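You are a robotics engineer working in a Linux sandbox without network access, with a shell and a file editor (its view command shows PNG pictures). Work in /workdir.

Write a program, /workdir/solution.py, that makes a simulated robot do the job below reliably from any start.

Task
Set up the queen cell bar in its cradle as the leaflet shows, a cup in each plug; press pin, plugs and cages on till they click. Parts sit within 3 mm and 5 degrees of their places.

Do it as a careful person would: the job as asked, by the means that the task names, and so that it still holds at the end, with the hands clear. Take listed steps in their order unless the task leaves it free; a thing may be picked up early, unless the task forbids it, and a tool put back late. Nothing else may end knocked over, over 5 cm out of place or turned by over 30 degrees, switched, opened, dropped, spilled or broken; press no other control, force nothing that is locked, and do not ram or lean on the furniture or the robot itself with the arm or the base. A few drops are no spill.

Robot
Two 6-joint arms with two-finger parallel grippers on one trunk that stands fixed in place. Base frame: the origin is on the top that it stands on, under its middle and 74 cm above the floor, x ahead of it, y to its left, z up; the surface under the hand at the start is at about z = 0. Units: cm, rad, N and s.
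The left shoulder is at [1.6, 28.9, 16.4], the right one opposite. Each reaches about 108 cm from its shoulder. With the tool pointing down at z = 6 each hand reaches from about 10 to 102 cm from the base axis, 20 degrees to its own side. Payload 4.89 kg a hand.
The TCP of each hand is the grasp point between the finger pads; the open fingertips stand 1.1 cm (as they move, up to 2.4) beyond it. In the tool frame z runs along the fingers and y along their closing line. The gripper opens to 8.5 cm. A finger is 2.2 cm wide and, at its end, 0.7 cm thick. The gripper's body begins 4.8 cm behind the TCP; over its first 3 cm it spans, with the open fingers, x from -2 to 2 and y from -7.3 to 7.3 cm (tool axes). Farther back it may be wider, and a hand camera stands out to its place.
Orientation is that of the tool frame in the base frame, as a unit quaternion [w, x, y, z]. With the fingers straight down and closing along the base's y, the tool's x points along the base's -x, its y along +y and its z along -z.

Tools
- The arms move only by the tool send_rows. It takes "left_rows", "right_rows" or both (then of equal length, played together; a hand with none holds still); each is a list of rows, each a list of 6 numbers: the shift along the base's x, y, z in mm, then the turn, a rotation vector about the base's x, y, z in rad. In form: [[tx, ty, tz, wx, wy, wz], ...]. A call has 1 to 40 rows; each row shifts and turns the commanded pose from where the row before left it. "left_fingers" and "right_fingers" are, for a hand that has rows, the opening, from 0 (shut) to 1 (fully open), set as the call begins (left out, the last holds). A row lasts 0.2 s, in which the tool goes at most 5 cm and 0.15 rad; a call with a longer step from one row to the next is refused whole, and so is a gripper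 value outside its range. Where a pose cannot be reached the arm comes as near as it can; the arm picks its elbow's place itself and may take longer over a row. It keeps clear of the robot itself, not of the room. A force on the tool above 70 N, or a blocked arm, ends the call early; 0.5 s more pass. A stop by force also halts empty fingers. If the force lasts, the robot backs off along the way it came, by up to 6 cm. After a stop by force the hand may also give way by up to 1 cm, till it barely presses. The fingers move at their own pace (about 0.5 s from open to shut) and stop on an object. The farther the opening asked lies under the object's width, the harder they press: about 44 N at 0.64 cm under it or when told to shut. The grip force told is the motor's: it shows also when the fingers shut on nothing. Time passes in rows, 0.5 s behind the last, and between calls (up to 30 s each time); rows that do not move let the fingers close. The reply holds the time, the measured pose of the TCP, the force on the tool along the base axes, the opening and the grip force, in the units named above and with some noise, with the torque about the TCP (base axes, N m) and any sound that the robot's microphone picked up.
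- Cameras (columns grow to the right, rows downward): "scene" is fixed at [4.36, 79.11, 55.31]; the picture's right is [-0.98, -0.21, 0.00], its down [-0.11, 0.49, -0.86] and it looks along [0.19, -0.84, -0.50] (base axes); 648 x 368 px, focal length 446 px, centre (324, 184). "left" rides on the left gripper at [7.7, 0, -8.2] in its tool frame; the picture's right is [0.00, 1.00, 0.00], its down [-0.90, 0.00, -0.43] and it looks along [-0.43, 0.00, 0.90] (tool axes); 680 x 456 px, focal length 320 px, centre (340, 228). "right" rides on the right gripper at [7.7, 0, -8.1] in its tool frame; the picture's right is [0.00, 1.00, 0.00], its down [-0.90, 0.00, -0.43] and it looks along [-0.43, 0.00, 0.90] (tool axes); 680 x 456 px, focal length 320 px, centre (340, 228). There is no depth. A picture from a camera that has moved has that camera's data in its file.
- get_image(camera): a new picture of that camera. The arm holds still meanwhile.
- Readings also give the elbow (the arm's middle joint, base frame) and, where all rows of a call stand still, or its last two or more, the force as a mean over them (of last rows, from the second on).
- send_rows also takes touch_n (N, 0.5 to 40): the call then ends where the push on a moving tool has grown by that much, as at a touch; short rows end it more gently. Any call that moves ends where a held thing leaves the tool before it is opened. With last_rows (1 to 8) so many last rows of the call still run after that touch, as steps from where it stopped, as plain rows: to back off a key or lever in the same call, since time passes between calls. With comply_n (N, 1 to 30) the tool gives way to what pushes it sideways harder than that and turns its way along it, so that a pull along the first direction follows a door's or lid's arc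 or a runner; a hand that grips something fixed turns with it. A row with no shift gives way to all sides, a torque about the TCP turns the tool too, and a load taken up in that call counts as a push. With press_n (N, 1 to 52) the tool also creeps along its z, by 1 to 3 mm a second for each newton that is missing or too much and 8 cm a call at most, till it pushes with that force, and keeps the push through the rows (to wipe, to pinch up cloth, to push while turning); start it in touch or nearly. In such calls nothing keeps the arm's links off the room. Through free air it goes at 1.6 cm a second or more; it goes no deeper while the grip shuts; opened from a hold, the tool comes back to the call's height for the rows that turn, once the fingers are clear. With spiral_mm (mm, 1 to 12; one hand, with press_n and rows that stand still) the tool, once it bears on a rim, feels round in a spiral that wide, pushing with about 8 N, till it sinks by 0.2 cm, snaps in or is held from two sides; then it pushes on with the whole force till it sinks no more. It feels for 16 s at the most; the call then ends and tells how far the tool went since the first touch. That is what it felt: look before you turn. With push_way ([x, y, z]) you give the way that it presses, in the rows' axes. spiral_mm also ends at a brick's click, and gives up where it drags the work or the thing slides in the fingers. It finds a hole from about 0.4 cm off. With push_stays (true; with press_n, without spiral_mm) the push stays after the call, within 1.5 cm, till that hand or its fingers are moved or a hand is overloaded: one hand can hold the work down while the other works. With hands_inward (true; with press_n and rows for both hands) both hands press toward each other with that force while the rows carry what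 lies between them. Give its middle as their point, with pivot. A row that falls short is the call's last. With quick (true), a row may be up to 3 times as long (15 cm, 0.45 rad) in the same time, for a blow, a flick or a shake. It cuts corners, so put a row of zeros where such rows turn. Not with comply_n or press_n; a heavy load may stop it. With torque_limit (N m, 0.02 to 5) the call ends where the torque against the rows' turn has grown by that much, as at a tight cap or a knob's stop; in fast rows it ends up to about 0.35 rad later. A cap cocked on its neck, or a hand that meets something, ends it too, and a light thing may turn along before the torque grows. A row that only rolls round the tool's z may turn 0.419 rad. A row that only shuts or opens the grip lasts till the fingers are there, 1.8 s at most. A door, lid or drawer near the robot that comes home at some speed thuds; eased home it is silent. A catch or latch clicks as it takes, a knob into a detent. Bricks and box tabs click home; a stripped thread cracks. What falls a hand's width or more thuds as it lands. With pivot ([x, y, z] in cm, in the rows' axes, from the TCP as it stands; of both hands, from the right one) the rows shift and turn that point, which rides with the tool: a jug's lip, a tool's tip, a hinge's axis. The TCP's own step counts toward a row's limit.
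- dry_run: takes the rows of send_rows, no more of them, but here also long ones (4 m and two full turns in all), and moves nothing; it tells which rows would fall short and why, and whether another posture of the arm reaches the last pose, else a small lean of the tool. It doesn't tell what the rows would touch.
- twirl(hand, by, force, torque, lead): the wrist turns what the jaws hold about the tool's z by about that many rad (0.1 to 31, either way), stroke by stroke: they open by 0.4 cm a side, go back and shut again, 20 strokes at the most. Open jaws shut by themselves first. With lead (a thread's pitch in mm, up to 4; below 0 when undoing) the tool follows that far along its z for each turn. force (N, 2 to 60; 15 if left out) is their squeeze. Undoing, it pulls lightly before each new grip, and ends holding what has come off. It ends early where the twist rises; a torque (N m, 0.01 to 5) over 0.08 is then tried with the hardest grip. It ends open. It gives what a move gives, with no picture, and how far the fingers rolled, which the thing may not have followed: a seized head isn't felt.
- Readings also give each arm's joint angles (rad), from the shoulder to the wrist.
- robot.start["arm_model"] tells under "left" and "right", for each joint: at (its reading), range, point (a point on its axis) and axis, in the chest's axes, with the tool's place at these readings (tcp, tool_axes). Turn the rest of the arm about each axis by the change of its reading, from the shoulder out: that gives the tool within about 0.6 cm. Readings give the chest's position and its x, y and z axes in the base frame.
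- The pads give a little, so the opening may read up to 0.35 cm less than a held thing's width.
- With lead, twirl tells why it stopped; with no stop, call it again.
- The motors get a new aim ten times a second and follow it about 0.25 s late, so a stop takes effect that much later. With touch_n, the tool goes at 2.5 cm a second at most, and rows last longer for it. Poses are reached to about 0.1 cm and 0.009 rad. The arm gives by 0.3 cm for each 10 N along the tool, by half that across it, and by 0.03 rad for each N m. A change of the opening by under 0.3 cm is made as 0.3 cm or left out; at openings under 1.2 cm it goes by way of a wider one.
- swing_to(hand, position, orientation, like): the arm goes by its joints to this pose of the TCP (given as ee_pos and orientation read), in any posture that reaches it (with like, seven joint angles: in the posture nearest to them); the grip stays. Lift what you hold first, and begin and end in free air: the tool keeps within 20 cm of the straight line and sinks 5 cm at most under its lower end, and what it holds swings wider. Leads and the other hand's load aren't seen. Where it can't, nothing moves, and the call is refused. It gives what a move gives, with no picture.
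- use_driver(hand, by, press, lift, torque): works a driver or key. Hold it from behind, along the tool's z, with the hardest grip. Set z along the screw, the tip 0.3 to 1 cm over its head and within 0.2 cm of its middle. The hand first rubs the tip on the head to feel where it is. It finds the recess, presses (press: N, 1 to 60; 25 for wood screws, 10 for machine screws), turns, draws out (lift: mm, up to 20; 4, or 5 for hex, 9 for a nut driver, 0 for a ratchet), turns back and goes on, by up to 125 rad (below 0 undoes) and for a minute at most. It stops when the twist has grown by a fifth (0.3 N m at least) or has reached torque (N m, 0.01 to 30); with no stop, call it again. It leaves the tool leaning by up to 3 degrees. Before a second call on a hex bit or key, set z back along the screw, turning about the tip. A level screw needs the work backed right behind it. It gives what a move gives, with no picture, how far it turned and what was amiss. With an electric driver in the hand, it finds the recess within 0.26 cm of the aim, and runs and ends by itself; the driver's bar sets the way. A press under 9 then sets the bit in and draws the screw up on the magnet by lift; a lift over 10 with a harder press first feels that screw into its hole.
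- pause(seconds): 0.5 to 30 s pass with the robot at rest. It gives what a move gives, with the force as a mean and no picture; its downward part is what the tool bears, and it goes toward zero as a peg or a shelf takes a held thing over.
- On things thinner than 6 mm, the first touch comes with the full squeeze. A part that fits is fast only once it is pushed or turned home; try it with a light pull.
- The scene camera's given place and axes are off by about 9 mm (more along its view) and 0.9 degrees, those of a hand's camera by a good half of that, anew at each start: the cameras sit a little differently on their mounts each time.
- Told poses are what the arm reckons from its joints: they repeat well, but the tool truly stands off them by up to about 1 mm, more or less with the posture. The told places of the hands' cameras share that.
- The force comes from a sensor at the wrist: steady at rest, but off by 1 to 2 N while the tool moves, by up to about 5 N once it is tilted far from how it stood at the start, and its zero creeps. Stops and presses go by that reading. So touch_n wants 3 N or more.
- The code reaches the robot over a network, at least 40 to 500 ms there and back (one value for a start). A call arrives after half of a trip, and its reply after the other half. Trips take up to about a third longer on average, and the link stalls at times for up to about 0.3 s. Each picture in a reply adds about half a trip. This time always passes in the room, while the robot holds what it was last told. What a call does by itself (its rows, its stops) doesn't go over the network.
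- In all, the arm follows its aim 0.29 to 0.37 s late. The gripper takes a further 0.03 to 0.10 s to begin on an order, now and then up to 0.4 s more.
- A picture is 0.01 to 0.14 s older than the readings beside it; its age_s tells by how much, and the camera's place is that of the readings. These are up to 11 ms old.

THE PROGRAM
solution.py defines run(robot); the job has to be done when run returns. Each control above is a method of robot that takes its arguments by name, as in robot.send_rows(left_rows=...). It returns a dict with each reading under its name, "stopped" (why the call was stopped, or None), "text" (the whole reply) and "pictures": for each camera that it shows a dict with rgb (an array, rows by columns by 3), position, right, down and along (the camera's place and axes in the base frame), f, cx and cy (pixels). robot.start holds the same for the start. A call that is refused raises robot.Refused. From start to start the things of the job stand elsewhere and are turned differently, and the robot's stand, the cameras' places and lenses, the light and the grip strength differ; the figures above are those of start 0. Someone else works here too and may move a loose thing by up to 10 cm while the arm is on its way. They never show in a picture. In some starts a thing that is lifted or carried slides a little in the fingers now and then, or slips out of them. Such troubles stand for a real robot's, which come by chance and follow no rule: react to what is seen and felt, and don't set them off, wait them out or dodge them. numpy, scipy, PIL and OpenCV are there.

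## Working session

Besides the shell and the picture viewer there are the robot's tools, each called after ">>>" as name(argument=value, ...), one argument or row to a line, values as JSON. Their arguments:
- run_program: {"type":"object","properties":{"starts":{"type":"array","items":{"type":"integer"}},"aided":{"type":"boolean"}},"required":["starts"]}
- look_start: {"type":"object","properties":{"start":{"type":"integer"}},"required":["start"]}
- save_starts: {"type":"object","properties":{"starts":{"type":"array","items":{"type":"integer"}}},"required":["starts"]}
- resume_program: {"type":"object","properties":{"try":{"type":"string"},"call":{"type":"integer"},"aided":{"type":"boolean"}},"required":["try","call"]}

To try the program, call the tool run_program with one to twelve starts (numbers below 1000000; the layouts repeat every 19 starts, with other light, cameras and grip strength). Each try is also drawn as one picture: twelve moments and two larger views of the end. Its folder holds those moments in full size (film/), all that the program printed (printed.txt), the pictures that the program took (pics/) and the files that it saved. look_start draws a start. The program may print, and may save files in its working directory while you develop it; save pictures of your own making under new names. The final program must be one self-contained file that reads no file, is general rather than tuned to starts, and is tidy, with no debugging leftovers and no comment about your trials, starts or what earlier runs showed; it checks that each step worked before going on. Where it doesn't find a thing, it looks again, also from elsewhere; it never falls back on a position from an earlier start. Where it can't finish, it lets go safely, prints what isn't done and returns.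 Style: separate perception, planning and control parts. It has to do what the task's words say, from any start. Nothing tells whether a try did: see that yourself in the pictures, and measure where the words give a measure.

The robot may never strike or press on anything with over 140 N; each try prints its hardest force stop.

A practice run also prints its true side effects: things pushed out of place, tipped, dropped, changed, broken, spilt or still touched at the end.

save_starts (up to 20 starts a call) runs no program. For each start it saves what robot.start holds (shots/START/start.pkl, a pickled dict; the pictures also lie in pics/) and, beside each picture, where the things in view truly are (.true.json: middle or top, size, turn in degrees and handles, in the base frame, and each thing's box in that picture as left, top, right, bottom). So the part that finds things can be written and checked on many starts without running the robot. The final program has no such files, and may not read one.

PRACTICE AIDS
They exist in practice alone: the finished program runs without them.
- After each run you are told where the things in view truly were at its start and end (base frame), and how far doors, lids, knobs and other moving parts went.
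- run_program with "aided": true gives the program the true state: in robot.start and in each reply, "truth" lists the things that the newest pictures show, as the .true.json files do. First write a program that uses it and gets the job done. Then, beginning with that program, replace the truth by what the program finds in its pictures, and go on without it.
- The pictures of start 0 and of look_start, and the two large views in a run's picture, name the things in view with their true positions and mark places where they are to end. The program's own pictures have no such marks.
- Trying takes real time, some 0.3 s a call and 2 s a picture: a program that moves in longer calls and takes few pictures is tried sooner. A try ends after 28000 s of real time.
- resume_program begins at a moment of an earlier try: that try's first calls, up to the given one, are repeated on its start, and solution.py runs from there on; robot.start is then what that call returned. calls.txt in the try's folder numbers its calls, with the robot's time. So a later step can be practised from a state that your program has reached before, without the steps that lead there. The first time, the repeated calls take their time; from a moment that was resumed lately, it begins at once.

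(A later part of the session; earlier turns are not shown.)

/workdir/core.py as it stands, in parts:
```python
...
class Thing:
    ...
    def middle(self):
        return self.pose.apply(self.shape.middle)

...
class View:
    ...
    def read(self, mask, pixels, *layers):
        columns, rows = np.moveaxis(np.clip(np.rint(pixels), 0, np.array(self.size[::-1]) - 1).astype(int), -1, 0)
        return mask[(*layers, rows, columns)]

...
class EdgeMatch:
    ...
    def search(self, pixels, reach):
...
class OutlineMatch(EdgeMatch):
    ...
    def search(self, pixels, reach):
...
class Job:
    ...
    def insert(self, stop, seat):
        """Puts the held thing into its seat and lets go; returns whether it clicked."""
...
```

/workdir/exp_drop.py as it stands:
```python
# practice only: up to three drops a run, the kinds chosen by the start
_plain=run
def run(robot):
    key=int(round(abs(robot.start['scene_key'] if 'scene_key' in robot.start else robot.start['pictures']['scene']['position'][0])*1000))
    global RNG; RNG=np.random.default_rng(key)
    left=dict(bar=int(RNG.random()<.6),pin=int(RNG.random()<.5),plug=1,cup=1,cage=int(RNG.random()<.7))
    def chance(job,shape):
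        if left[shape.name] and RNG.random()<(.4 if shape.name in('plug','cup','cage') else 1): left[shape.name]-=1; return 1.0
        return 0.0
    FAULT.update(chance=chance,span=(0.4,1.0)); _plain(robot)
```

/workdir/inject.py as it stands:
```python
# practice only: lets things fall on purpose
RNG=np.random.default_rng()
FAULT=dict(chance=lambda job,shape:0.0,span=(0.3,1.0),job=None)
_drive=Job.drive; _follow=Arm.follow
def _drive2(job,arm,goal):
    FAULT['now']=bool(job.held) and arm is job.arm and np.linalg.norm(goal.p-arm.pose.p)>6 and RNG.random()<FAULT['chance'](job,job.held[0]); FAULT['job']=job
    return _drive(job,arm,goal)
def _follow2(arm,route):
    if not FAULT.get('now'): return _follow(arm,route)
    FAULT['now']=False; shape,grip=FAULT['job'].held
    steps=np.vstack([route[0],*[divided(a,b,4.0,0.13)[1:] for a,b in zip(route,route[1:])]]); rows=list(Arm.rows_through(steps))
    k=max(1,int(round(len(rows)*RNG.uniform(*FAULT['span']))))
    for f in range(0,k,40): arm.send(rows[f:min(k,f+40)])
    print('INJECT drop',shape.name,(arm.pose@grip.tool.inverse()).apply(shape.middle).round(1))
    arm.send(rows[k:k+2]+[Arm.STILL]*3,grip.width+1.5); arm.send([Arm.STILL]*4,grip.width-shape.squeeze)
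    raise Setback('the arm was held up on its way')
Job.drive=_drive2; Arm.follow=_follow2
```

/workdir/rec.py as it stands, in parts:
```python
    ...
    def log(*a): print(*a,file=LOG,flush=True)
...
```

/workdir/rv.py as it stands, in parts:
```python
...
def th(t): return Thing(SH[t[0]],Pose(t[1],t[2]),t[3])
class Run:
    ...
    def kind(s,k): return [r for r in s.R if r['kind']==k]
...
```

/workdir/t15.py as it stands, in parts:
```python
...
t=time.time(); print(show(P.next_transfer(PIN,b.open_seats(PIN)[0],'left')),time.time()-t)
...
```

```bash
cd /workdir && grep -n "PLAN\|SETBACK" runs/029_start62/log.txt | cut -c1-200 | sed -n '10,26p'; n=$(grep -n "SETBACK" runs/029_start62/log.txt | head -1 | cut -d: -f1); sed -n "$((n-42)),$((n+28))p" runs/029_start62/log.txt | cut -c1-250
```

```text
129:PLAN t=585.7 cup seat [32.49 -1.51  5.3 ] loose 2/6 0.3s right seat at [13.79 21.06  0.85] st 1 m=3.66 g=-0.16 w=1.18 pick [75. -0.] 1.87 o=2.5 place [45.  0.] 1.95 o=2.5
142:PLAN t=626.3 cup seat [32.5   4.49  5.3 ] loose 1/5 0.2s right seat at [15.7  27.36  0.85] st 1 m=3.29 g=-0.40 w=1.18 pick [-30.  30.] 1.74 o=2.5 place [45. 30.] 1.95 o=2.5
155:PLAN t=666.5 cage seat [ 32.49 -14.51   3.6 ] loose 4/4 1.2s right seat at [ 19.72 -17.27   1.5 ] st 0 m=3.27 g=-0.25 w=2.86 pick [176. -15.] 1.73 o=4.2 place [-60.  75.] 1.79 o=4.2
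175:PLAN t=752.3 cage seat [32.49 -8.51  3.6 ] loose 3/3 0.3s left seat at [ 38.05 -25.18   1.5 ] st 0 m=2.29 g=-0.55 w=2.86 pick [19. 15.] 1.83 o=4.2 place [-120.  -75.] 1.01 o=4.2
195:SETBACK 830.8 #57 it is not home yet
201:PLAN t=844.1 cage seat [32.49 -8.51  3.6 ] loose 3/3 0.6s left seat at [32.48 -8.53  7.17] st 1 m=4.18 g=0.28 w=2.86 pick [-60.   0.] 1.95 o=4.2 place [-60.   0.] 1.95 o=4.2
223:SETBACK 1022.0 #78 it is not where it was seen
224:PLAN t=1022.0 cage seat [32.49 -8.51  3.6 ] loose 1/1 7.8s right RELOC at [ 31.77 -34.14   1.5 ] st 0 m=3.97 g=0.28 w=2.86 pick [72. -0.] 1.74 o=4.2 place [90.  0.] 1.94 o=4.2
234:PLAN t=1073.6 cage seat [32.49 -8.51  3.6 ] loose 1/1 0.2s right seat at [20.28 12.03  1.5 ] st 0 m=3.74 g=-0.10 w=2.86 pick [ 90. -35.] 1.90 o=4.2 place [45. 55.] 1.95 o=4.2
289:PLAN t=1446.2 cage seat [32.49 -1.51  3.6 ] loose 1/1 5.0s right RELOC at [  6.4  -12.74   1.5 ] st 0 m=3.71 g=0.28 w=2.86 pick [98.  0.] 1.68 o=4.2 place [-90.   0.] 1.74 o=4.2
299:PLAN t=1505.5 cage seat [32.49 -1.51  3.6 ] loose 1/1 0.2s right seat at [19.49 11.91  1.5 ] st 0 m=3.74 g=-0.10 w=2.86 pick [ 91. -35.] 1.90 o=4.2 place [45. 55.] 1.95 o=4.2
326:PLAN t=1613.2 cage seat [32.5   4.49  3.6 ] loose 1/1 38.3s None
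328:SETBACK 1647.5 #134 no hand has room to take it
331:PLAN t=1647.5 cage seat [32.5   4.49  3.6 ] loose 1/1 34.0s None
333:SETBACK 1680.2 #135 no hand has room to take it
336:PLAN t=1680.2 cage seat [32.5   4.49  3.6 ] loose 1/1 34.7s None
338:SETBACK 1712.8 #136 no hand has room to take it
    send 664.4 right {'right_fingers': 0.2917647058823529} -> [32.73, 4.71, 8.62] F [0.2, 1.7, 1.2] w 2.48 0.0 {} 
  locate_seated #51 cup off [-0.02 -0.    0.31  0.   -0.01  0.  ] sup 0.92 ev 2.33 st 1 0.0s  
PLAN t=666.5 cage seat [ 32.49 -14.51   3.6 ] loose 4/4 1.2s right seat at [ 19.72 -17.27   1.5 ] st 0 m=3.27 g=-0.25 w=2.86 pick [176. -15.] 1.73 o=4.2 place [-60.  75.] 1.79 o=4.2
    send 676.1 right {'right_fingers': 0.4894117647058824} -> [21.52, -17.4, 8.88] F [1.1, 0.2, 0.7] w 4.17 0.1 {} 
  locate_resting #52 cage off [ 0. -0. -0.  0.  0. -0.] sup 0.76 ev 3.49 st 0 0.1s  
  locate_resting #52 cage off [-0.04  0.03 -0.    0.    0.    0.02] sup 0.55 ev -1.40 st 0 0.1s  
    send 681.5 right {'touch_n': 6} -> [21.51, -17.37, 3.91] F [0.7, 0.1, 0.8] w 4.17 0.1 {} 
    send 688.3 right {'touch_n': 5} -> [21.5, -17.37, 2.92] F [0.9, 0.6, 1.3] w 4.17 0.1 {} 
    send 691.0 right {'right_fingers': 0.25411764705882356} -> [21.5, -17.37, 2.93] F [0.8, 0.5, 1.5] w 2.92 16.6 {} 
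  locate_held #53 cage off [ 0.13 -0.07 -0.    0.   -0.01  0.  ] sup 0.75 ev 3.89 st 1 0.1s  GUESS 
    send 712.6 right {'touch_n': 4} -> [33.14, -15.89, 10.18] F [1.7, 1.9, 1.6] w 2.92 16.5 {} 
    send 720.2 right {'touch_n': 4} -> [33.2, -15.84, 9.11] F [1.8, 1.4, 3.6] w 2.92 16.6 {} stopped in row 10 (right hand): the force on the tool changed by as much as was asked; the commanded pose now 
    send 722.9 right {'press_n': 26.6, 'push_way': [0, 0, -1]} -> [33.24, -15.9, 8.23] F [1.0, 1.7, 14.6] w 2.92 17.3 {} 
    send 725.7 right {'press_n': 34.1, 'push_way': [0, 0, -1]} -> [33.29, -15.9, 7.04] F [0.9, 1.8, 14.8] w 2.96 18.0 {} 
  press_home cage ok=True h=-1.92 clicked=False lateral [ 0.1  -0.04]
    send 728.5 right {'right_fingers': 0.4894117647058824} -> [33.29, -15.89, 7.07] F [1.9, 1.8, 1.9] w 4.17 0.1 {} 
  locate_seated #54 cage off [ 0.01  0.    0.05  0.01 -0.    0.  ] sup 0.78 ev 4.20 st 1 0.0s  
    send 733.1 right {'right_fingers': 0.0} -> [36.14, -20.91, 8.27] F [1.4, 1.7, 1.3] w 0.0 21.2 {} 
    send 744.9 right {'touch_n': 4} -> [32.47, -14.51, 14.58] F [-0.6, 0.0, 0.6] w 0.0 20.6 {} 
    send 747.6 right {'touch_n': 4} -> [32.48, -14.49, 13.28] F [0.0, -0.1, 1.9] w 0.0 20.8 {} stopped in row 9 (right hand): the force on the tool changed by as much as was asked; the commanded pose now l
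    send 750.4 right {'press_n': 25.1, 'push_way': [0, 0, -1]} -> [32.57, -14.44, 13.14] F [-3.1, -2.9, 24.3] w 0.0 18.4 {'heard': 'snap'} 
  press_on h=0.03 clicked=True
PLAN t=752.3 cage seat [32.49 -8.51  3.6 ] loose 3/3 0.3s left seat at [ 38.05 -25.18   1.5 ] st 0 m=2.29 g=-0.55 w=2.86 pick [19. 15.] 1.83 o=4.2 place [-120.  -75.] 1.01 o=4.2
    send 759.3 left {'left_fingers': 0.4894117647058824} -> [8.47, 13.37, 60.14] F [0.4, -0.1, -0.3] w 4.2 0.0 {} 
  locate_resting #55 cage off [-0.  0.  0.  0. -0. -0.] sup 0.70 ev 2.63 st 0 0.1s  
  locate_resting #55 cage off [ 0.63  0.21 -0.   -0.    0.   -0.  ] sup 0.56 ev 3.43 st 0 0.1s  
    send 770.0 left {'touch_n': 6} -> [39.99, -24.59, 3.91] F [0.5, 0.5, 0.2] w 4.2 0.0 {} 
    send 777.2 left {'touch_n': 5} -> [39.69, -24.62, 2.94] F [0.5, 0.6, 0.7] w 4.2 0.2 {} 
    send 779.2 left {'left_fingers': 0.25411764705882356} -> [39.71, -24.62, 2.97] F [-0.1, 0.9, 2.9] w 2.92 16.6 {} 
  locate_held #56 cage off [ 0.07 -0.02  0.   -0.    0.    0.  ] sup 0.70 ev 1.03 st 1 0.1s  GUESS 
    send 798.8 left {'touch_n': 4} -> [33.22, -7.06, 10.18] F [1.4, 0.3, -1.7] w 2.92 16.4 {} 
    send 805.1 left {'touch_n': 4} -> [33.26, -7.19, 8.99] F [1.2, 0.7, -0.2] w 2.92 16.8 {} stopped in row 11 (left hand): the force on the tool changed by as much as was asked; the commanded pose now l
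    send 807.8 left {'press_n': 23.4, 'push_way': [0, 0, -1]} -> [33.28, -7.19, 7.69] F [1.5, 0.0, 10.9] w 2.96 17.8 {} 
    send 810.4 left {'press_n': 30.9, 'push_way': [0, 0, -1]} -> [33.31, -6.92, 6.26] F [3.9, 3.6, 1.4] w 2.87 17.6 {} stopped in row 8 (left hand): the force on the tool passed its limit at 70 N (the readings are from after the 
  press_home cage ok=True h=-2.71 clicked=False lateral [0.09 0.25]
    send 812.3 left {'left_fingers': 0.4894117647058824} -> [33.35, -7.02, 6.23] F [1.9, 0.4, -1.1] w 4.11 0.1 {} 
  locate_seated #57 cage off [-0.   -0.   -0.04 -0.   -0.    0.  ] sup 0.61 ev 0.55 st 1 0.0s  
    send 817.0 left {'left_fingers': 0.0} -> [33.35, -7.01, 12.19] F [1.7, 0.5, -1.1] w 2.75 28.1 {} 
    send 823.1 left {'left_fingers': 0.0} -> [32.39, -8.41, 19.18] F [0.2, 0.1, 0.0] w 2.72 27.7 {} 
    send 827.4 left {'touch_n': 4} -> [32.51, -8.47, 16.29] F [0.0, 0.7, 1.8] w 2.72 27.9 {} stopped in row 5 (left hand): the force on the tool changed by as much as was asked; the commanded pose now li
    send 829.0 left {'touch_n': 4} -> [32.51, -8.47, 16.29] F [0.5, 0.5, 1.4] w 2.72 28.2 {} stopped in row 3 (left hand): the force on the tool changed by as much as was asked; the commanded pose now li
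  press_on h=3.16 clicked=False
SETBACK 830.8 #57 it is not home yet
    send 832.6 left {'left_fingers': 0.0} -> [32.44, -8.5, 19.07] F [0.3, 0.2, -0.4] w 2.72 27.8 {} 
    send 836.4 left {'left_fingers': 0.0} -> [32.46, -8.5, 19.16] F [0.6, 0.4, -0.5] w 2.72 27.3 {} 
    send 840.7 left {'touch_n': 4} -> [32.52, -8.5, 16.28] F [0.3, 0.0, 1.8] w 2.72 27.4 {} stopped in row 5 (left hand): the force on the tool changed by as much as was asked; the commanded pose now li
    send 842.4 left {'touch_n': 4} -> [32.53, -8.49, 16.29] F [0.3, 0.2, 1.6] w 2.72 27.7 {} stopped in row 3 (left hand): the force on the tool changed by as much as was asked; the commanded pose now li
  press_on h=3.16 clicked=False
PLAN t=844.1 cage seat [32.49 -8.51  3.6 ] loose 3/3 0.6s left seat at [32.48 -8.53  7.17] st 1 m=4.18 g=0.28 w=2.86 pick [-60.   0.] 1.95 o=4.2 place [-60.   0.] 1.95 o=4.2
    send 849.5 left {'left_fingers': 0.4894117647058824} -> [32.42, -8.53, 16.28] F [0.4, 0.1, 0.4] w 4.17 0.1 {} 
  locate_resting #58 cage off [-0.23 -0.28 -0.   -0.   -0.   -0.  ] sup 0.22 ev -0.19 st 1 0.1s  
  locate_resting #58 cage off [-0.43  0.04 -0.   -0.   -0.   -0.  ] sup 0.23 ev -1.60 st -1 0.1s  
    send 854.9 left {'left_fingers': 1.0} -> [35.22, -13.29, 18.08] F [-1.1, 0.8, -0.2] w 8.52 0.0 {} 
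  find_anyhow cage [59, 60, 61] 3s None
  find_anyhow cage [59, 60, 61, 62] 3s None
  find_anyhow cage [59, 60, 61, 62, 63] 4s None
  search_round cage [32.48 -8.53  7.17] 3 5 -> False #63 ['[ 31.8  -34.12   1.5 ] st 0 ']
  find_anyhow cage [64, 65, 66] 3s None
  find_anyhow cage [64, 65, 66, 67] 4s None
  find_anyhow cage [64, 65, 66, 67, 68] 4s None
  search_round cage [32.49 -5.01  0.  ] 3 5 -> False #68 ['[ 31.8  -34.12   1.5 ] st 0 ']
  find_anyhow cage [69, 70, 71] 4s None
  find_anyhow cage [69, 70, 71, 72] 4s None
  find_anyhow cage [69, 70, 71, 72, 73] 5s None
  search_round cage [ 32.49 -16.01   0.  ] 3 5 -> False #73 ['[ 31.77 -34.14   1.5 ] st 0 ']
    send 998.3 right {'right_fingers': 1.0} -> [36.73, 2.9, 18.48] F [0.2, -0.6, 0.7] w 8.52 0.2 {} 
  find_anyhow cage [74, 75, 76] 3s None
  find_anyhow cage [74, 75, 76, 77] 4s None
  find_anyhow cage [74, 75, 76, 77, 78] 4s None
  search_round cage [32.5   5.99  0.  ] 3 5 -> False #78 ['[ 31.77 -34.14   1.5 ] st 0 ']
SETBACK 1022.0 #78 it is not where it was seen
```

```bash
cd /workdir && python rv.py 029_start62 -55 -56 -57 -58 -59 -134 && python - <<'EOF'
from rv import *
R=Run('029_start62')
prev=None
for r in R.kind('bench'):
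    if r['n']>=52 and r['n']<136:
        c=[tuple(th(t).middle[:2].round().tolist()) for t in r['loose']]
        if c!=prev: print(r['n'],c)
        prev=c
EOF
cat > st.py <<'EOF'
import re,glob,sys,collections
rows=collections.defaultdict(list)
for f in sorted(glob.glob('runs/02[1-9]*/log.txt')+glob.glob('runs/03*/log.txt')):
    L=open(f).read().split('\n'); plan=''
    for i,l in enumerate(L):
        if l.startswith('PLAN'): plan=l
        m=re.match(r'  press_home (\w+) ok=(\w+) h=(\S+) clicked=(\w+)',l)
        if m:
            j=i-1; P=[]
            while 'press_n' in L[j]: P.insert(0,L[j]); j-=1
            g=re.search(r' w (\S+) (\S+)',L[j]); t=re.search(r'place \[\s*(\S+)\s+(\S+)\]',plan)
            if g: rows[m[1]].append((float(g[2]),float(m[3]),m[4]=='True',len(P),t and t[2],[re.search(r'F \[\S+ \S+ (\S+)\]',p)[1] for p in P],f.split('/')[1]))
for k in sys.argv[1:]:
    r=rows[k]; print(k,len(r))
    by=collections.defaultdict(list)
    for x in r: by[int(x[0]//3*3)].append(x)
    for g in sorted(by): 
        b=by[g]; print(' grip',g,'n',len(b),'clicked',sum(x[2] for x in b),'h min/med/max',min(x[1] for x in b),sorted(x[1] for x in b)[len(b)//2],max(x[1] for x in b),'calls',dict(collections.Counter(x[3] for x in b)))
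    for x in r:
        if x[1]<-.45 or (k in('cage','plug') and not x[2]): print('   ',x)
EOF
python st.py cage plug pin cup bar
```

```text
52 [(32.0, -34.0), (38.0, -25.0), (8.0, -7.0), (20.0, -17.0)]
55 [(32.0, -34.0), (8.0, -7.0), (38.0, -25.0)]
58 [(32.0, -34.0), (8.0, -7.0), (32.0, -9.0)]
59 [(32.0, -34.0)]
81 [(20.0, 12.0)]
85 []
125 [(6.0, -13.0)]
127 [(19.0, 12.0)]
131 []
133 [(4.0, -6.0)]
cage 233
 grip 15 n 11 clicked 7 h min/med/max -2.81 -0.79 -0.19 calls {1: 7, 2: 4}
 grip 18 n 28 clicked 28 h min/med/max -3.15 -0.76 -0.12 calls {1: 22, 2: 6}
 grip 21 n 35 clicked 35 h min/med/max -2.47 -0.44 0.04 calls {1: 33, 2: 2}
 grip 24 n 16 clicked 16 h min/med/max -0.8 -0.47 0.05 calls {1: 16}
 grip 27 n 29 clicked 29 h min/med/max -0.84 -0.36 -0.01 calls {1: 29}
 grip 30 n 22 clicked 22 h min/med/max -1.95 -0.11 0.04 calls {1: 21, 2: 1}
 grip 33 n 39 clicked 39 h min/med/max -0.4 -0.1 0.11 calls {1: 38, 3: 1}
 grip 36 n 24 clicked 24 h min/med/max -0.21 -0.06 0.25 calls {1: 23, 2: 1}
 grip 39 n 13 clicked 13 h min/med/max -0.19 -0.04 -0.01 calls {1: 12, 3: 1}
 grip 42 n 16 clicked 16 h min/med/max -0.14 -0.04 0.04 calls {1: 16}
    (28.7, -0.49, True, 1, '55.', ['17.3'], '021_start17')
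    (26.9, -0.54, True, 1, '-45.', ['18.9'], '021_start7')
    (21.1, -0.56, True, 1, '55.', ['17.3'], '021_start7')
    (21.5, -0.81, True, 1, '55.', ['2.9'], '024_start26')
    (21.1, -0.49, True, 1, '55.', ['17.1'], '024_start28')
    (17.9, -0.62, True, 1, '-75.', ['12.1'], '024_start31')
    (17.3, -0.79, True, 1, '55.', ['13.7'], '024_start31')
    (18.1, -0.73, True, 1, '55.', ['14.4'], '024_start31')
    (17.7, -0.75, True, 1, '55.', ['15.4'], '024_start31')
    (27.9, -0.62, True, 1, '55.', ['19.9'], '024_start34')
    (26.4, -0.49, True, 1, '75.', ['0.9'], '024_start34')
    (18.4, -3.01, True, 2, '-45.', ['15.5', '15.2'], '025_start21')
    (19.0, -0.94, True, 1, '60.', ['15.2'], '025_start21')
    (19.0, -0.88, True, 1, '55.', ['15.6'], '025_start21')
    (18.2, -0.94, True, 1, '-75.', ['15.4'], '025_start21')
    (24.0, -0.66, True, 1, '55.', ['14.9'], '025_start22')
    (22.5, -0.47, True, 1, '55.', ['17.0'], '026_start25')
    (24.4, -0.58, True, 1, '55.', ['19.4'], '026_start28')
    (24.1, -0.52, True, 1, '-60.', ['19.1'], '026_start28')
    (18.4, -0.63, True, 1, '60.', ['16.8'], '026_start33')
    (24.0, -0.63, True, 1, '55.', ['18.0'], '026_start33')
    (23.4, -1.17, True, 2, '-60.', ['7.8', '14.4'], '026_start33')
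    (20.9, -0.65, True, 1, '70.', ['19.1'], '026_start33')
    (30.4, -0.56, True, 1, '55.', ['18.7'], '027_start36')
    (30.7, -0.55, True, 1, '60.', ['17.5'], '027_start36')
    (29.5, -0.64, True, 1, '55.', ['17.7'], '027_start37')
    (29.2, -0.73, True, 1, '-75.', ['17.4'], '027_start37')
    (22.7, -0.64, True, 1, '55.', ['18.5'], '027_start39')
    (17.6, -0.64, True, 1, '65.', ['18.5'], '027_start39')
    (24.7, -0.69, True, 1, '55.', ['16.9'], '027_start41')
    (25.6, -0.8, True, 1, '55.', ['16.7'], '027_start41')
    (22.7, -0.86, True, 2, '55.', ['4.4', '14.5'], '027_start41')
    (20.0, -1.71, True, 1, '55.', ['-2.9'], '027_start41')
    (20.7, -0.67, True, 1, '55.', ['14.0'], '027_start44')
    (19.7, -0.68, True, 1, '65.', ['16.9'], '027_start44')
    (20.1, -0.71, True, 1, '70.', ['17.2'], '027_start44')
    (17.4, -0.63, True, 1, '55.', ['14.2'], '027_start44')
    (18.7, -2.37, True, 2, '55.', ['14.6', '14.6'], '027_start46')
    (19.0, -0.84, True, 1, '55.', ['14.3'], '027_start46')
    (19.4, -1.42, True, 1, '55.', ['0.8'], '027_start46')
    (18.0, -0.61, True, 1, '70.', ['17.5'], '028_start42')
    (18.6, -2.88, True, 2, '55.', ['12.2', '12.2'], '028_start42')
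    (18.6, -3.15, True, 2, '-60.', ['16.7', '18.1'], '028_start42')
    (18.3, -1.03, True, 1, '55.', ['12.6'], '028_start42')
    (24.0, -0.47, True, 1, '-75.', ['15.0'], '028_start50')
    (21.2, -0.69, True, 1, '55.', ['15.3'], '028_start50')
    (21.0, -0.57, True, 1, '55.', ['16.6'], '028_start50')
    (20.9, -0.62, True, 1, '55.', ['17.0'], '028_start50')
    (21.6, -2.47, True, 1, '55.', ['6.0'], '028_start53')
    (21.7, -0.63, True, 1, '55.', ['22.5'], '028_start53')
    (20.1, -2.4, True, 1, '55.', ['6.9'], '028_start53')
    (19.0, -0.74, True, 1, '60.', ['15.8'], '028_start54')
    (19.0, -0.76, True, 1, '55.', ['14.8'], '028_start54')
    (18.3, -2.64, True, 2, '55.', ['15.2', '14.4'], '028_start54')
    (18.2, -2.63, True, 2, '55.', ['14.4', '14.8'], '028_start54')
    (28.2, -0.84, True, 1, '-45.', ['18.7'], '029_start59')
    (22.7, -0.87, True, 1, '55.', ['14.0'], '029_start59')
    (22.9, -1.04, True, 1, '55.', ['1.6'], '029_start60')
    (17.4, -0.92, True, 1, '55.', ['15.8'], '029_start60')
    (16.6, -1.92, False, 2, '75.', ['14.6', '14.8'], '029_start62')
    (16.8, -2.71, False, 2, '-75.', ['10.9', '1.4'], '029_start62')
    (17.9, -2.81, False, 2, '55.', ['11.9', '13.3'], '029_start62')
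    (16.6, -2.73, False, 2, '55.', ['13.1', '13.1'], '029_start62')
    (27.1, -0.58, True, 1, '65.', ['19.9'], '029_start63')
    (30.4, -0.83, True, 1, '55.', ['4.1'], '029_start67')
    (30.1, -1.95, True, 1, '75.', ['2.5'], '029_start67')
    (21.0, -0.58, True, 1, '55.', ['17.0'], '029_start68')
    (21.4, -0.71, True, 1, '60.', ['17.6'], '029_start68')
    (21.4, -0.55, True, 1, '55.', ['1.0'], '029_start68')
    (21.3, -0.65, True, 1, '60.', ['16.2'], '029_start68')
plug 264
 grip 15 n 5 clicked 5 h min/med/max -0.3 -0.15 -0.09 calls {1: 5}
 grip 18 n 25 clicked 25 h min/med/max -0.58 -0.17 0.15 calls {1: 25}
 grip 21 n 29 clicked 29 h min/med/max -0.29 -0.04 0.27 calls {1: 29}
 grip 24 n 23 clicked 23 h min/med/max -0.58 -0.06 0.0 calls {1: 23}
 grip 27 n 44 clicked 44 h min/med/max -0.43 -0.02 0.03 calls {1: 44}
 grip 30 n 26 clicked 26 h min/med/max -0.36 -0.03 0.06 calls {1: 25, 2: 1}
 grip 33 n 27 clicked 27 h min/med/max -0.08 -0.03 0.0 calls {1: 27}
 grip 36 n 43 clicked 42 h min/med/max -0.1 -0.01 0.05 calls {1: 42, 3: 1}
 grip 39 n 15 clicked 15 h min/med/max -0.09 -0.02 0.02 calls {1: 15}
 grip 42 n 26 clicked 26 h min/med/max -0.06 -0.01 0.04 calls {1: 26}
 grip 45 n 1 clicked 1 h min/med/max -0.01 -0.01 -0.01 calls {1: 1}
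    (18.6, -0.58, True, 1, '65.', ['3.6'], '025_start21')
    (38.0, 0.05, False, 3, '0.', ['1.5', '24.1', '31.9'], '025_start32')
    (24.0, -0.58, True, 1, '70.', ['4.7'], '026_start33')
pin 81
 grip 21 n 13 clicked 0 h min/med/max 0.09 1.04 1.17 calls {1: 7, 2: 6}
 grip 24 n 11 clicked 0 h min/med/max 0.34 0.43 1.2 calls {1: 4, 2: 7}
 grip 27 n 12 clicked 0 h min/med/max 0.25 0.35 0.42 calls {2: 12}
 grip 30 n 6 clicked 0 h min/med/max 0.24 0.33 0.42 calls {2: 6}
 grip 33 n 10 clicked 0 h min/med/max 0.25 0.38 0.41 calls {2: 10}
 grip 36 n 12 clicked 0 h min/med/max 0.27 0.34 0.41 calls {2: 12}
 grip 39 n 7 clicked 0 h min/med/max 0.25 0.36 0.36 calls {2: 7}
 grip 42 n 8 clicked 0 h min/med/max 0.31 0.36 0.77 calls {2: 7, 1: 1}
 grip 45 n 2 clicked 0 h min/med/max 0.37 0.41 0.41 calls {2: 2}
cup 288
 grip 3 n 6 clicked 0 h min/med/max -0.2 -0.06 -0.0 calls {1: 6}
 grip 6 n 2 clicked 0 h min/med/max -0.05 -0.04 -0.04 calls {1: 2}
 grip 12 n 4 clicked 0 h min/med/max -0.07 -0.01 0.01 calls {1: 4}
 grip 15 n 138 clicked 0 h min/med/max -0.11 -0.01 0.93 calls {1: 137, 2: 1}
 grip 18 n 137 clicked 0 h min/med/max -0.12 -0.01 1.14 calls {1: 131, 2: 6}
 grip 21 n 1 clicked 0 h min/med/max -0.03 -0.03 -0.03 calls {1: 1}
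bar 76
 grip 15 n 3 clicked 0 h min/med/max -0.65 -0.23 0.02 calls {0: 1, 1: 2}
 grip 18 n 7 clicked 0 h min/med/max -0.15 -0.07 0.01 calls {3: 1, 2: 1, 1: 2, 0: 3}
 grip 21 n 12 clicked 0 h min/med/max -0.21 -0.01 0.14 calls {1: 5, 0: 4, 2: 2, 3: 1}
 grip 24 n 5 clicked 0 h min/med/max -0.12 0.0 0.01 calls {0: 3, 1: 2}
 grip 27 n 11 clicked 0 h min/med/max -0.26 -0.03 0.01 calls {0: 6, 1: 5}
 grip 30 n 5 clicked 0 h min/med/max -0.04 -0.01 0.01 calls {0: 3, 1: 2}
 grip 33 n 11 clicked 0 h min/med/max -0.1 -0.01 0.03 calls {1: 5, 0: 6}
 grip 36 n 11 clicked 0 h min/med/max -0.04 -0.01 0.01 calls {0: 6, 1: 5}
 grip 39 n 4 clicked 0 h min/med/max -0.2 -0.01 0.01 calls {0: 2, 1: 2}
 grip 42 n 7 clicked 0 h min/med/max -0.03 -0.01 -0.0 calls {1: 3, 0: 4}
    (16.6, -0.65, False, 1, '0.', ['1.2'], '029_start62')
```

View /workdir/v/m.jpg

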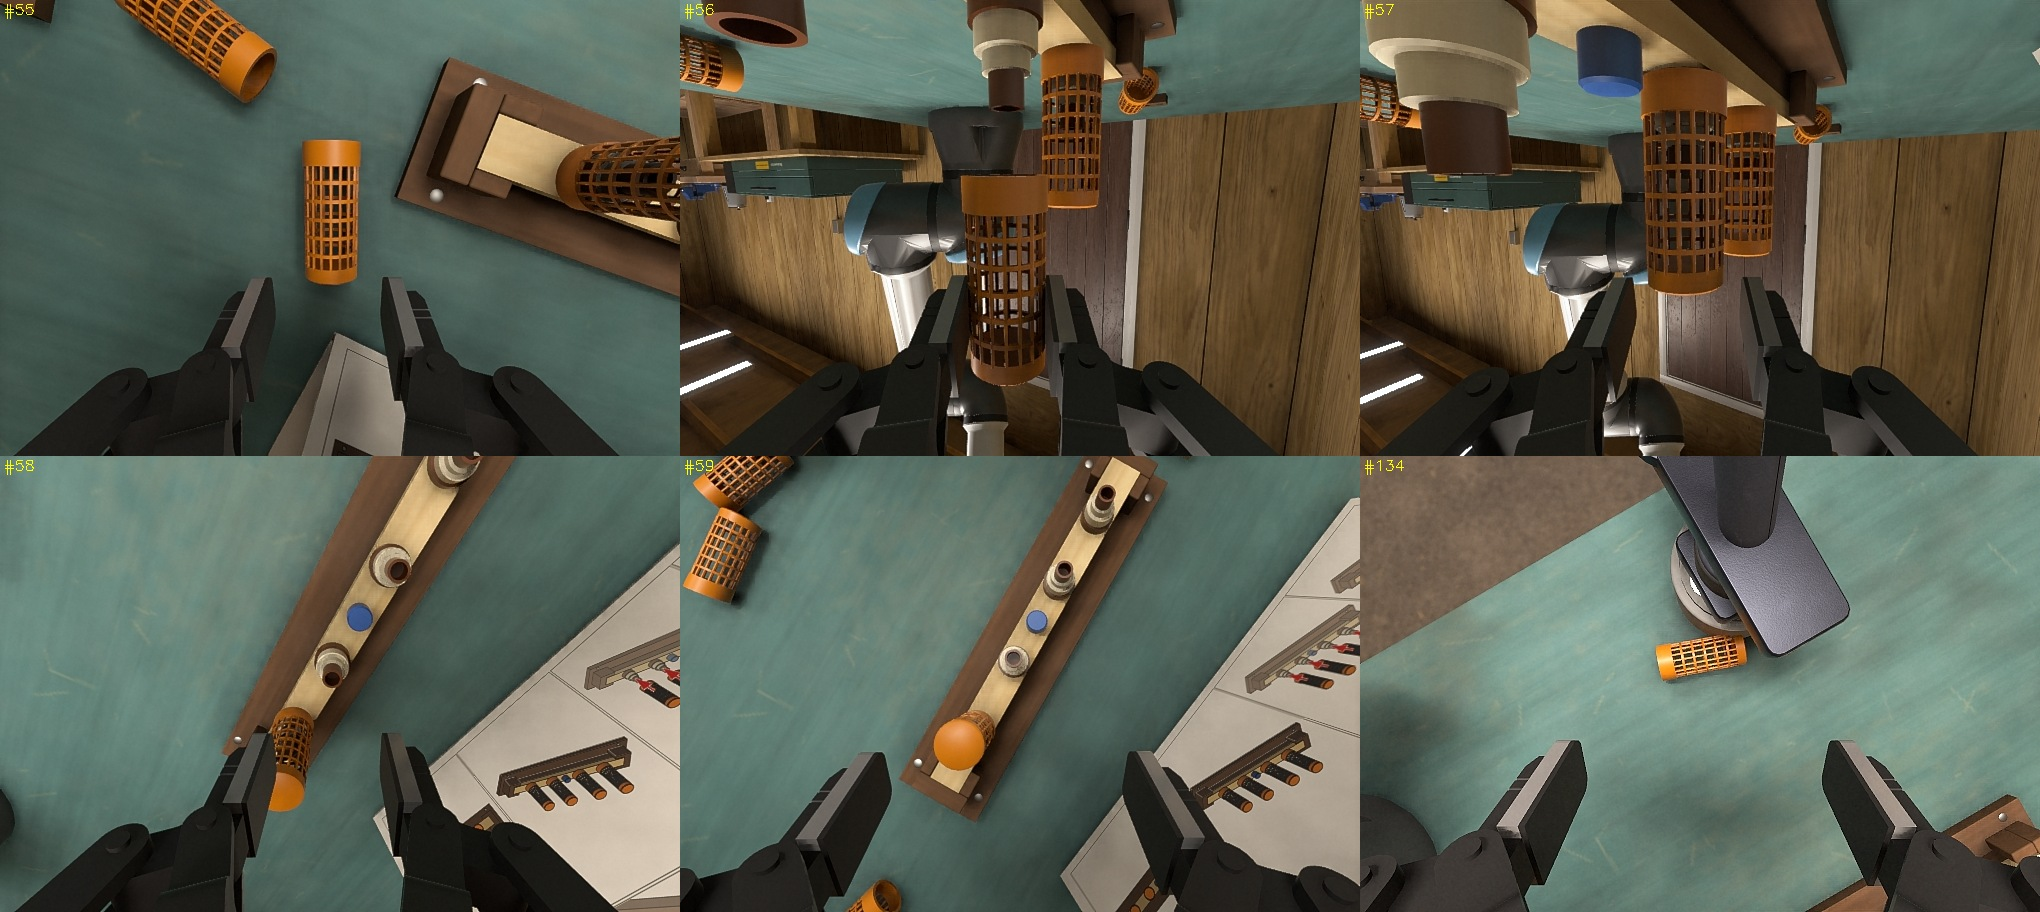

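```bash
cd /workdir && for r in 028_start53 029_start67 027_start41; do echo == $r; grep -B4 -A1 -E "press_home cage ok=True h=-(1\.[5-9]|2)" runs/$r/log.txt | cut -c1-240; done; echo; grep -h -B3 "press_on h" runs/029_start62/log.txt | cut -c1-200 | tail -12; grep -h "press_on h" runs/02[4-9]*/log.txt | awk '{print $3}' | sort | uniq -c; grep -n "def test\|def \|^import" inject.py exp_drop.py | head -20; grep -n "press_n" runs/028_start53/calls.txt | head -3 | cut -c1-400
```

```text
== 028_start53
  locate_held #52 cage off [ 0.04 -0.02  0.    0.   -0.01  0.  ] sup 0.61 ev 1.93 st 1 0.1s  GUESS 
    send 639.7 right {'touch_n': 4} -> [38.33, -8.64, 10.72] F [0.3, 6.4, 4.4] w 2.92 21.4 {} 
    send 645.2 right {'touch_n': 4} -> [38.4, -8.53, 10.32] F [0.9, 6.8, 5.3] w 2.92 21.6 {} stopped in row 5 (right hand): the force on the tool changed by as much as was asked; the commanded pose now l
    send 654.2 right {'press_n': 29.4, 'push_way': [0, 0, -1], 'spiral_mm': 3} -> [38.54, -8.44, 7.04] F [1.1, 6.8, 6.0] w 2.92 22.2 {'the right tool went since the first touch': [0.1, 0.08, -3.27], 'heard': 'snap'} stopped in row 3 (right 
  press_home cage ok=True h=-2.47 clicked=True lateral [0.21 0.17]
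    send 655.9 right {'right_fingers': 0.4894117647058824} -> [38.54, -8.44, 7.03] F [0.9, 7.4, 4.7] w 4.16 0.0 {} 
--
  locate_held #56 cage off [-0.05  0.    0.    0.    0.01  0.  ] sup 0.56 ev 0.72 st 1 0.1s  GUESS 
    send 735.5 right {'touch_n': 4} -> [38.32, 4.34, 10.49] F [0.7, 6.5, 4.2] w 2.84 19.9 {} 
    send 740.9 right {'touch_n': 4} -> [38.35, 4.35, 10.23] F [0.4, 6.4, 5.3] w 2.84 20.1 {} stopped in row 5 (right hand): the force on the tool changed by as much as was asked; the commanded pose now l
    send 748.1 right {'press_n': 29.2, 'push_way': [0, 0, -1], 'spiral_mm': 3} -> [38.42, 4.39, 6.99] F [0.7, 6.2, 6.9] w 2.88 21.1 {'the right tool went since the first touch': [0.05, 0.01, -3.2], 'heard': 'snap'} stopped in row 3 (right h
  press_home cage ok=True h=-2.40 clicked=True lateral [ 0.1  -0.01]
    send 749.8 right {'right_fingers': 0.4894117647058824} -> [38.42, 4.39, 6.99] F [0.6, 6.9, 4.8] w 4.2 0.1 {} 
== 029_start67
  locate_held #59 cage off [ 0.15 -0.07 -0.   -0.   -0.02 -0.  ] sup 0.70 ev 4.02 st 1 0.1s  GUESS 
    send 714.5 left {'touch_n': 4} -> [34.4, 5.48, 10.06] F [-2.1, 0.3, 2.1] w 2.89 30.3 {} 
    send 717.2 left {'touch_n': 4} -> [34.45, 5.6, 9.79] F [-1.8, 0.0, 2.7] w 2.89 30.1 {} stopped in row 5 (left hand): the force on the tool changed by as much as was asked; the commanded pose now li
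    send 724.5 left {'press_n': 26.7, 'push_way': [0, 0, -1], 'spiral_mm': 3} -> [34.41, 5.54, 7.02] F [-1.9, 0.4, 2.5] w 2.92 31.1 {'the left tool went since the first touch': [-0.05, -0.06, -2.75], 'heard': 'snap'} stopped in row 3 (left 
  press_home cage ok=True h=-1.95 clicked=True lateral [-0.01 -0.02]
    send 726.0 left {'left_fingers': 0.4894117647058824} -> [34.41, 5.54, 7.02] F [-1.6, 0.5, 1.8] w 4.11 0.0 {} 
== 027_start41
  locate_held #66 cage off [ 0.09 -0.03  0.   -0.    0.01 -0.  ] sup 0.62 ev 0.91 st 1 0.1s err [ 0.03 -0.06 -0.02] true [32.5, 4.4, 12.8] yaw 45.0 tilt 1 GUESS err [ 0.05  0.05 -0.04] 
    send 1011.6 right {'touch_n': 4} -> [33.26, 5.45, 10.6] F [0.7, -0.5, -1.6] w 2.83 20.2 {} 
    send 1018.4 right {'touch_n': 4} -> [33.19, 5.5, 10.17] F [0.6, -0.7, -1.3] w 2.83 20.0 {} stopped in row 6 (right hand): the force on the tool changed by as much as was asked; the commanded pose now l
    send 1024.6 right {'press_n': 23.2, 'push_way': [0, 0, -1], 'spiral_mm': 3} -> [33.22, 5.65, 7.72] F [0.2, -0.4, -2.9] w 2.88 27.3 {'the right tool went since the first touch': [0.02, 0.14, -2.43], 'heard': 'snap'} stopped in row 3 (rig
  press_home cage ok=True h=-1.71 clicked=True lateral [0.01 0.1 ]
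    send 1026.5 right {'right_fingers': 0.4894117647058824} -> [33.22, 5.65, 7.72] F [0.5, -0.5, -2.2] w 4.2 0.0 {} 

    send 842.4 left {'touch_n': 4} -> [32.53, -8.49, 16.29] F [0.3, 0.2, 1.6] w 2.72 27.7 {} stopped in row 3 (left hand): the force on the tool changed by as much as was asked; the commanded pose now
  press_on h=3.16 clicked=False
--
    send 1130.2 right {'touch_n': 4} -> [32.5, -8.6, 14.65] F [0.0, -0.4, 0.8] w 0.0 14.6 {} 
    send 1133.1 right {'touch_n': 4} -> [32.5, -8.49, 13.28] F [-0.3, -0.3, 1.7] w 0.0 14.5 {} stopped in row 10 (right hand): the force on the tool changed by as much as was asked; the commanded pose
    send 1135.8 right {'press_n': 25.8, 'push_way': [0, 0, -1]} -> [32.54, -8.48, 13.15] F [-4.8, -3.8, 24.7] w 0.0 17.9 {'heard': 'snap'} 
  press_on h=0.04 clicked=True
--
    send 1572.5 right {'touch_n': 4} -> [32.51, -1.59, 14.68] F [-0.5, 0.0, 0.8] w 0.0 15.1 {} 
    send 1575.5 right {'touch_n': 4} -> [32.53, -1.59, 13.28] F [-0.4, -0.6, 1.9] w 0.0 15.0 {} stopped in row 10 (right hand): the force on the tool changed by as much as was asked; the commanded pos
    send 1578.2 right {'press_n': 25.1, 'push_way': [0, 0, -1]} -> [32.56, -1.54, 13.15] F [-4.7, -4.1, 24.2] w 0.0 18.3 {'heard': 'snap'} 
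  press_on h=0.04 clicked=True
      6 clicked=False
     62 clicked=True
inject.py:5:def _drive2(job,arm,goal):
inject.py:8:def _follow2(arm,route):
exp_drop.py:3:def run(robot):
exp_drop.py:7:    def chance(job,shape):
```

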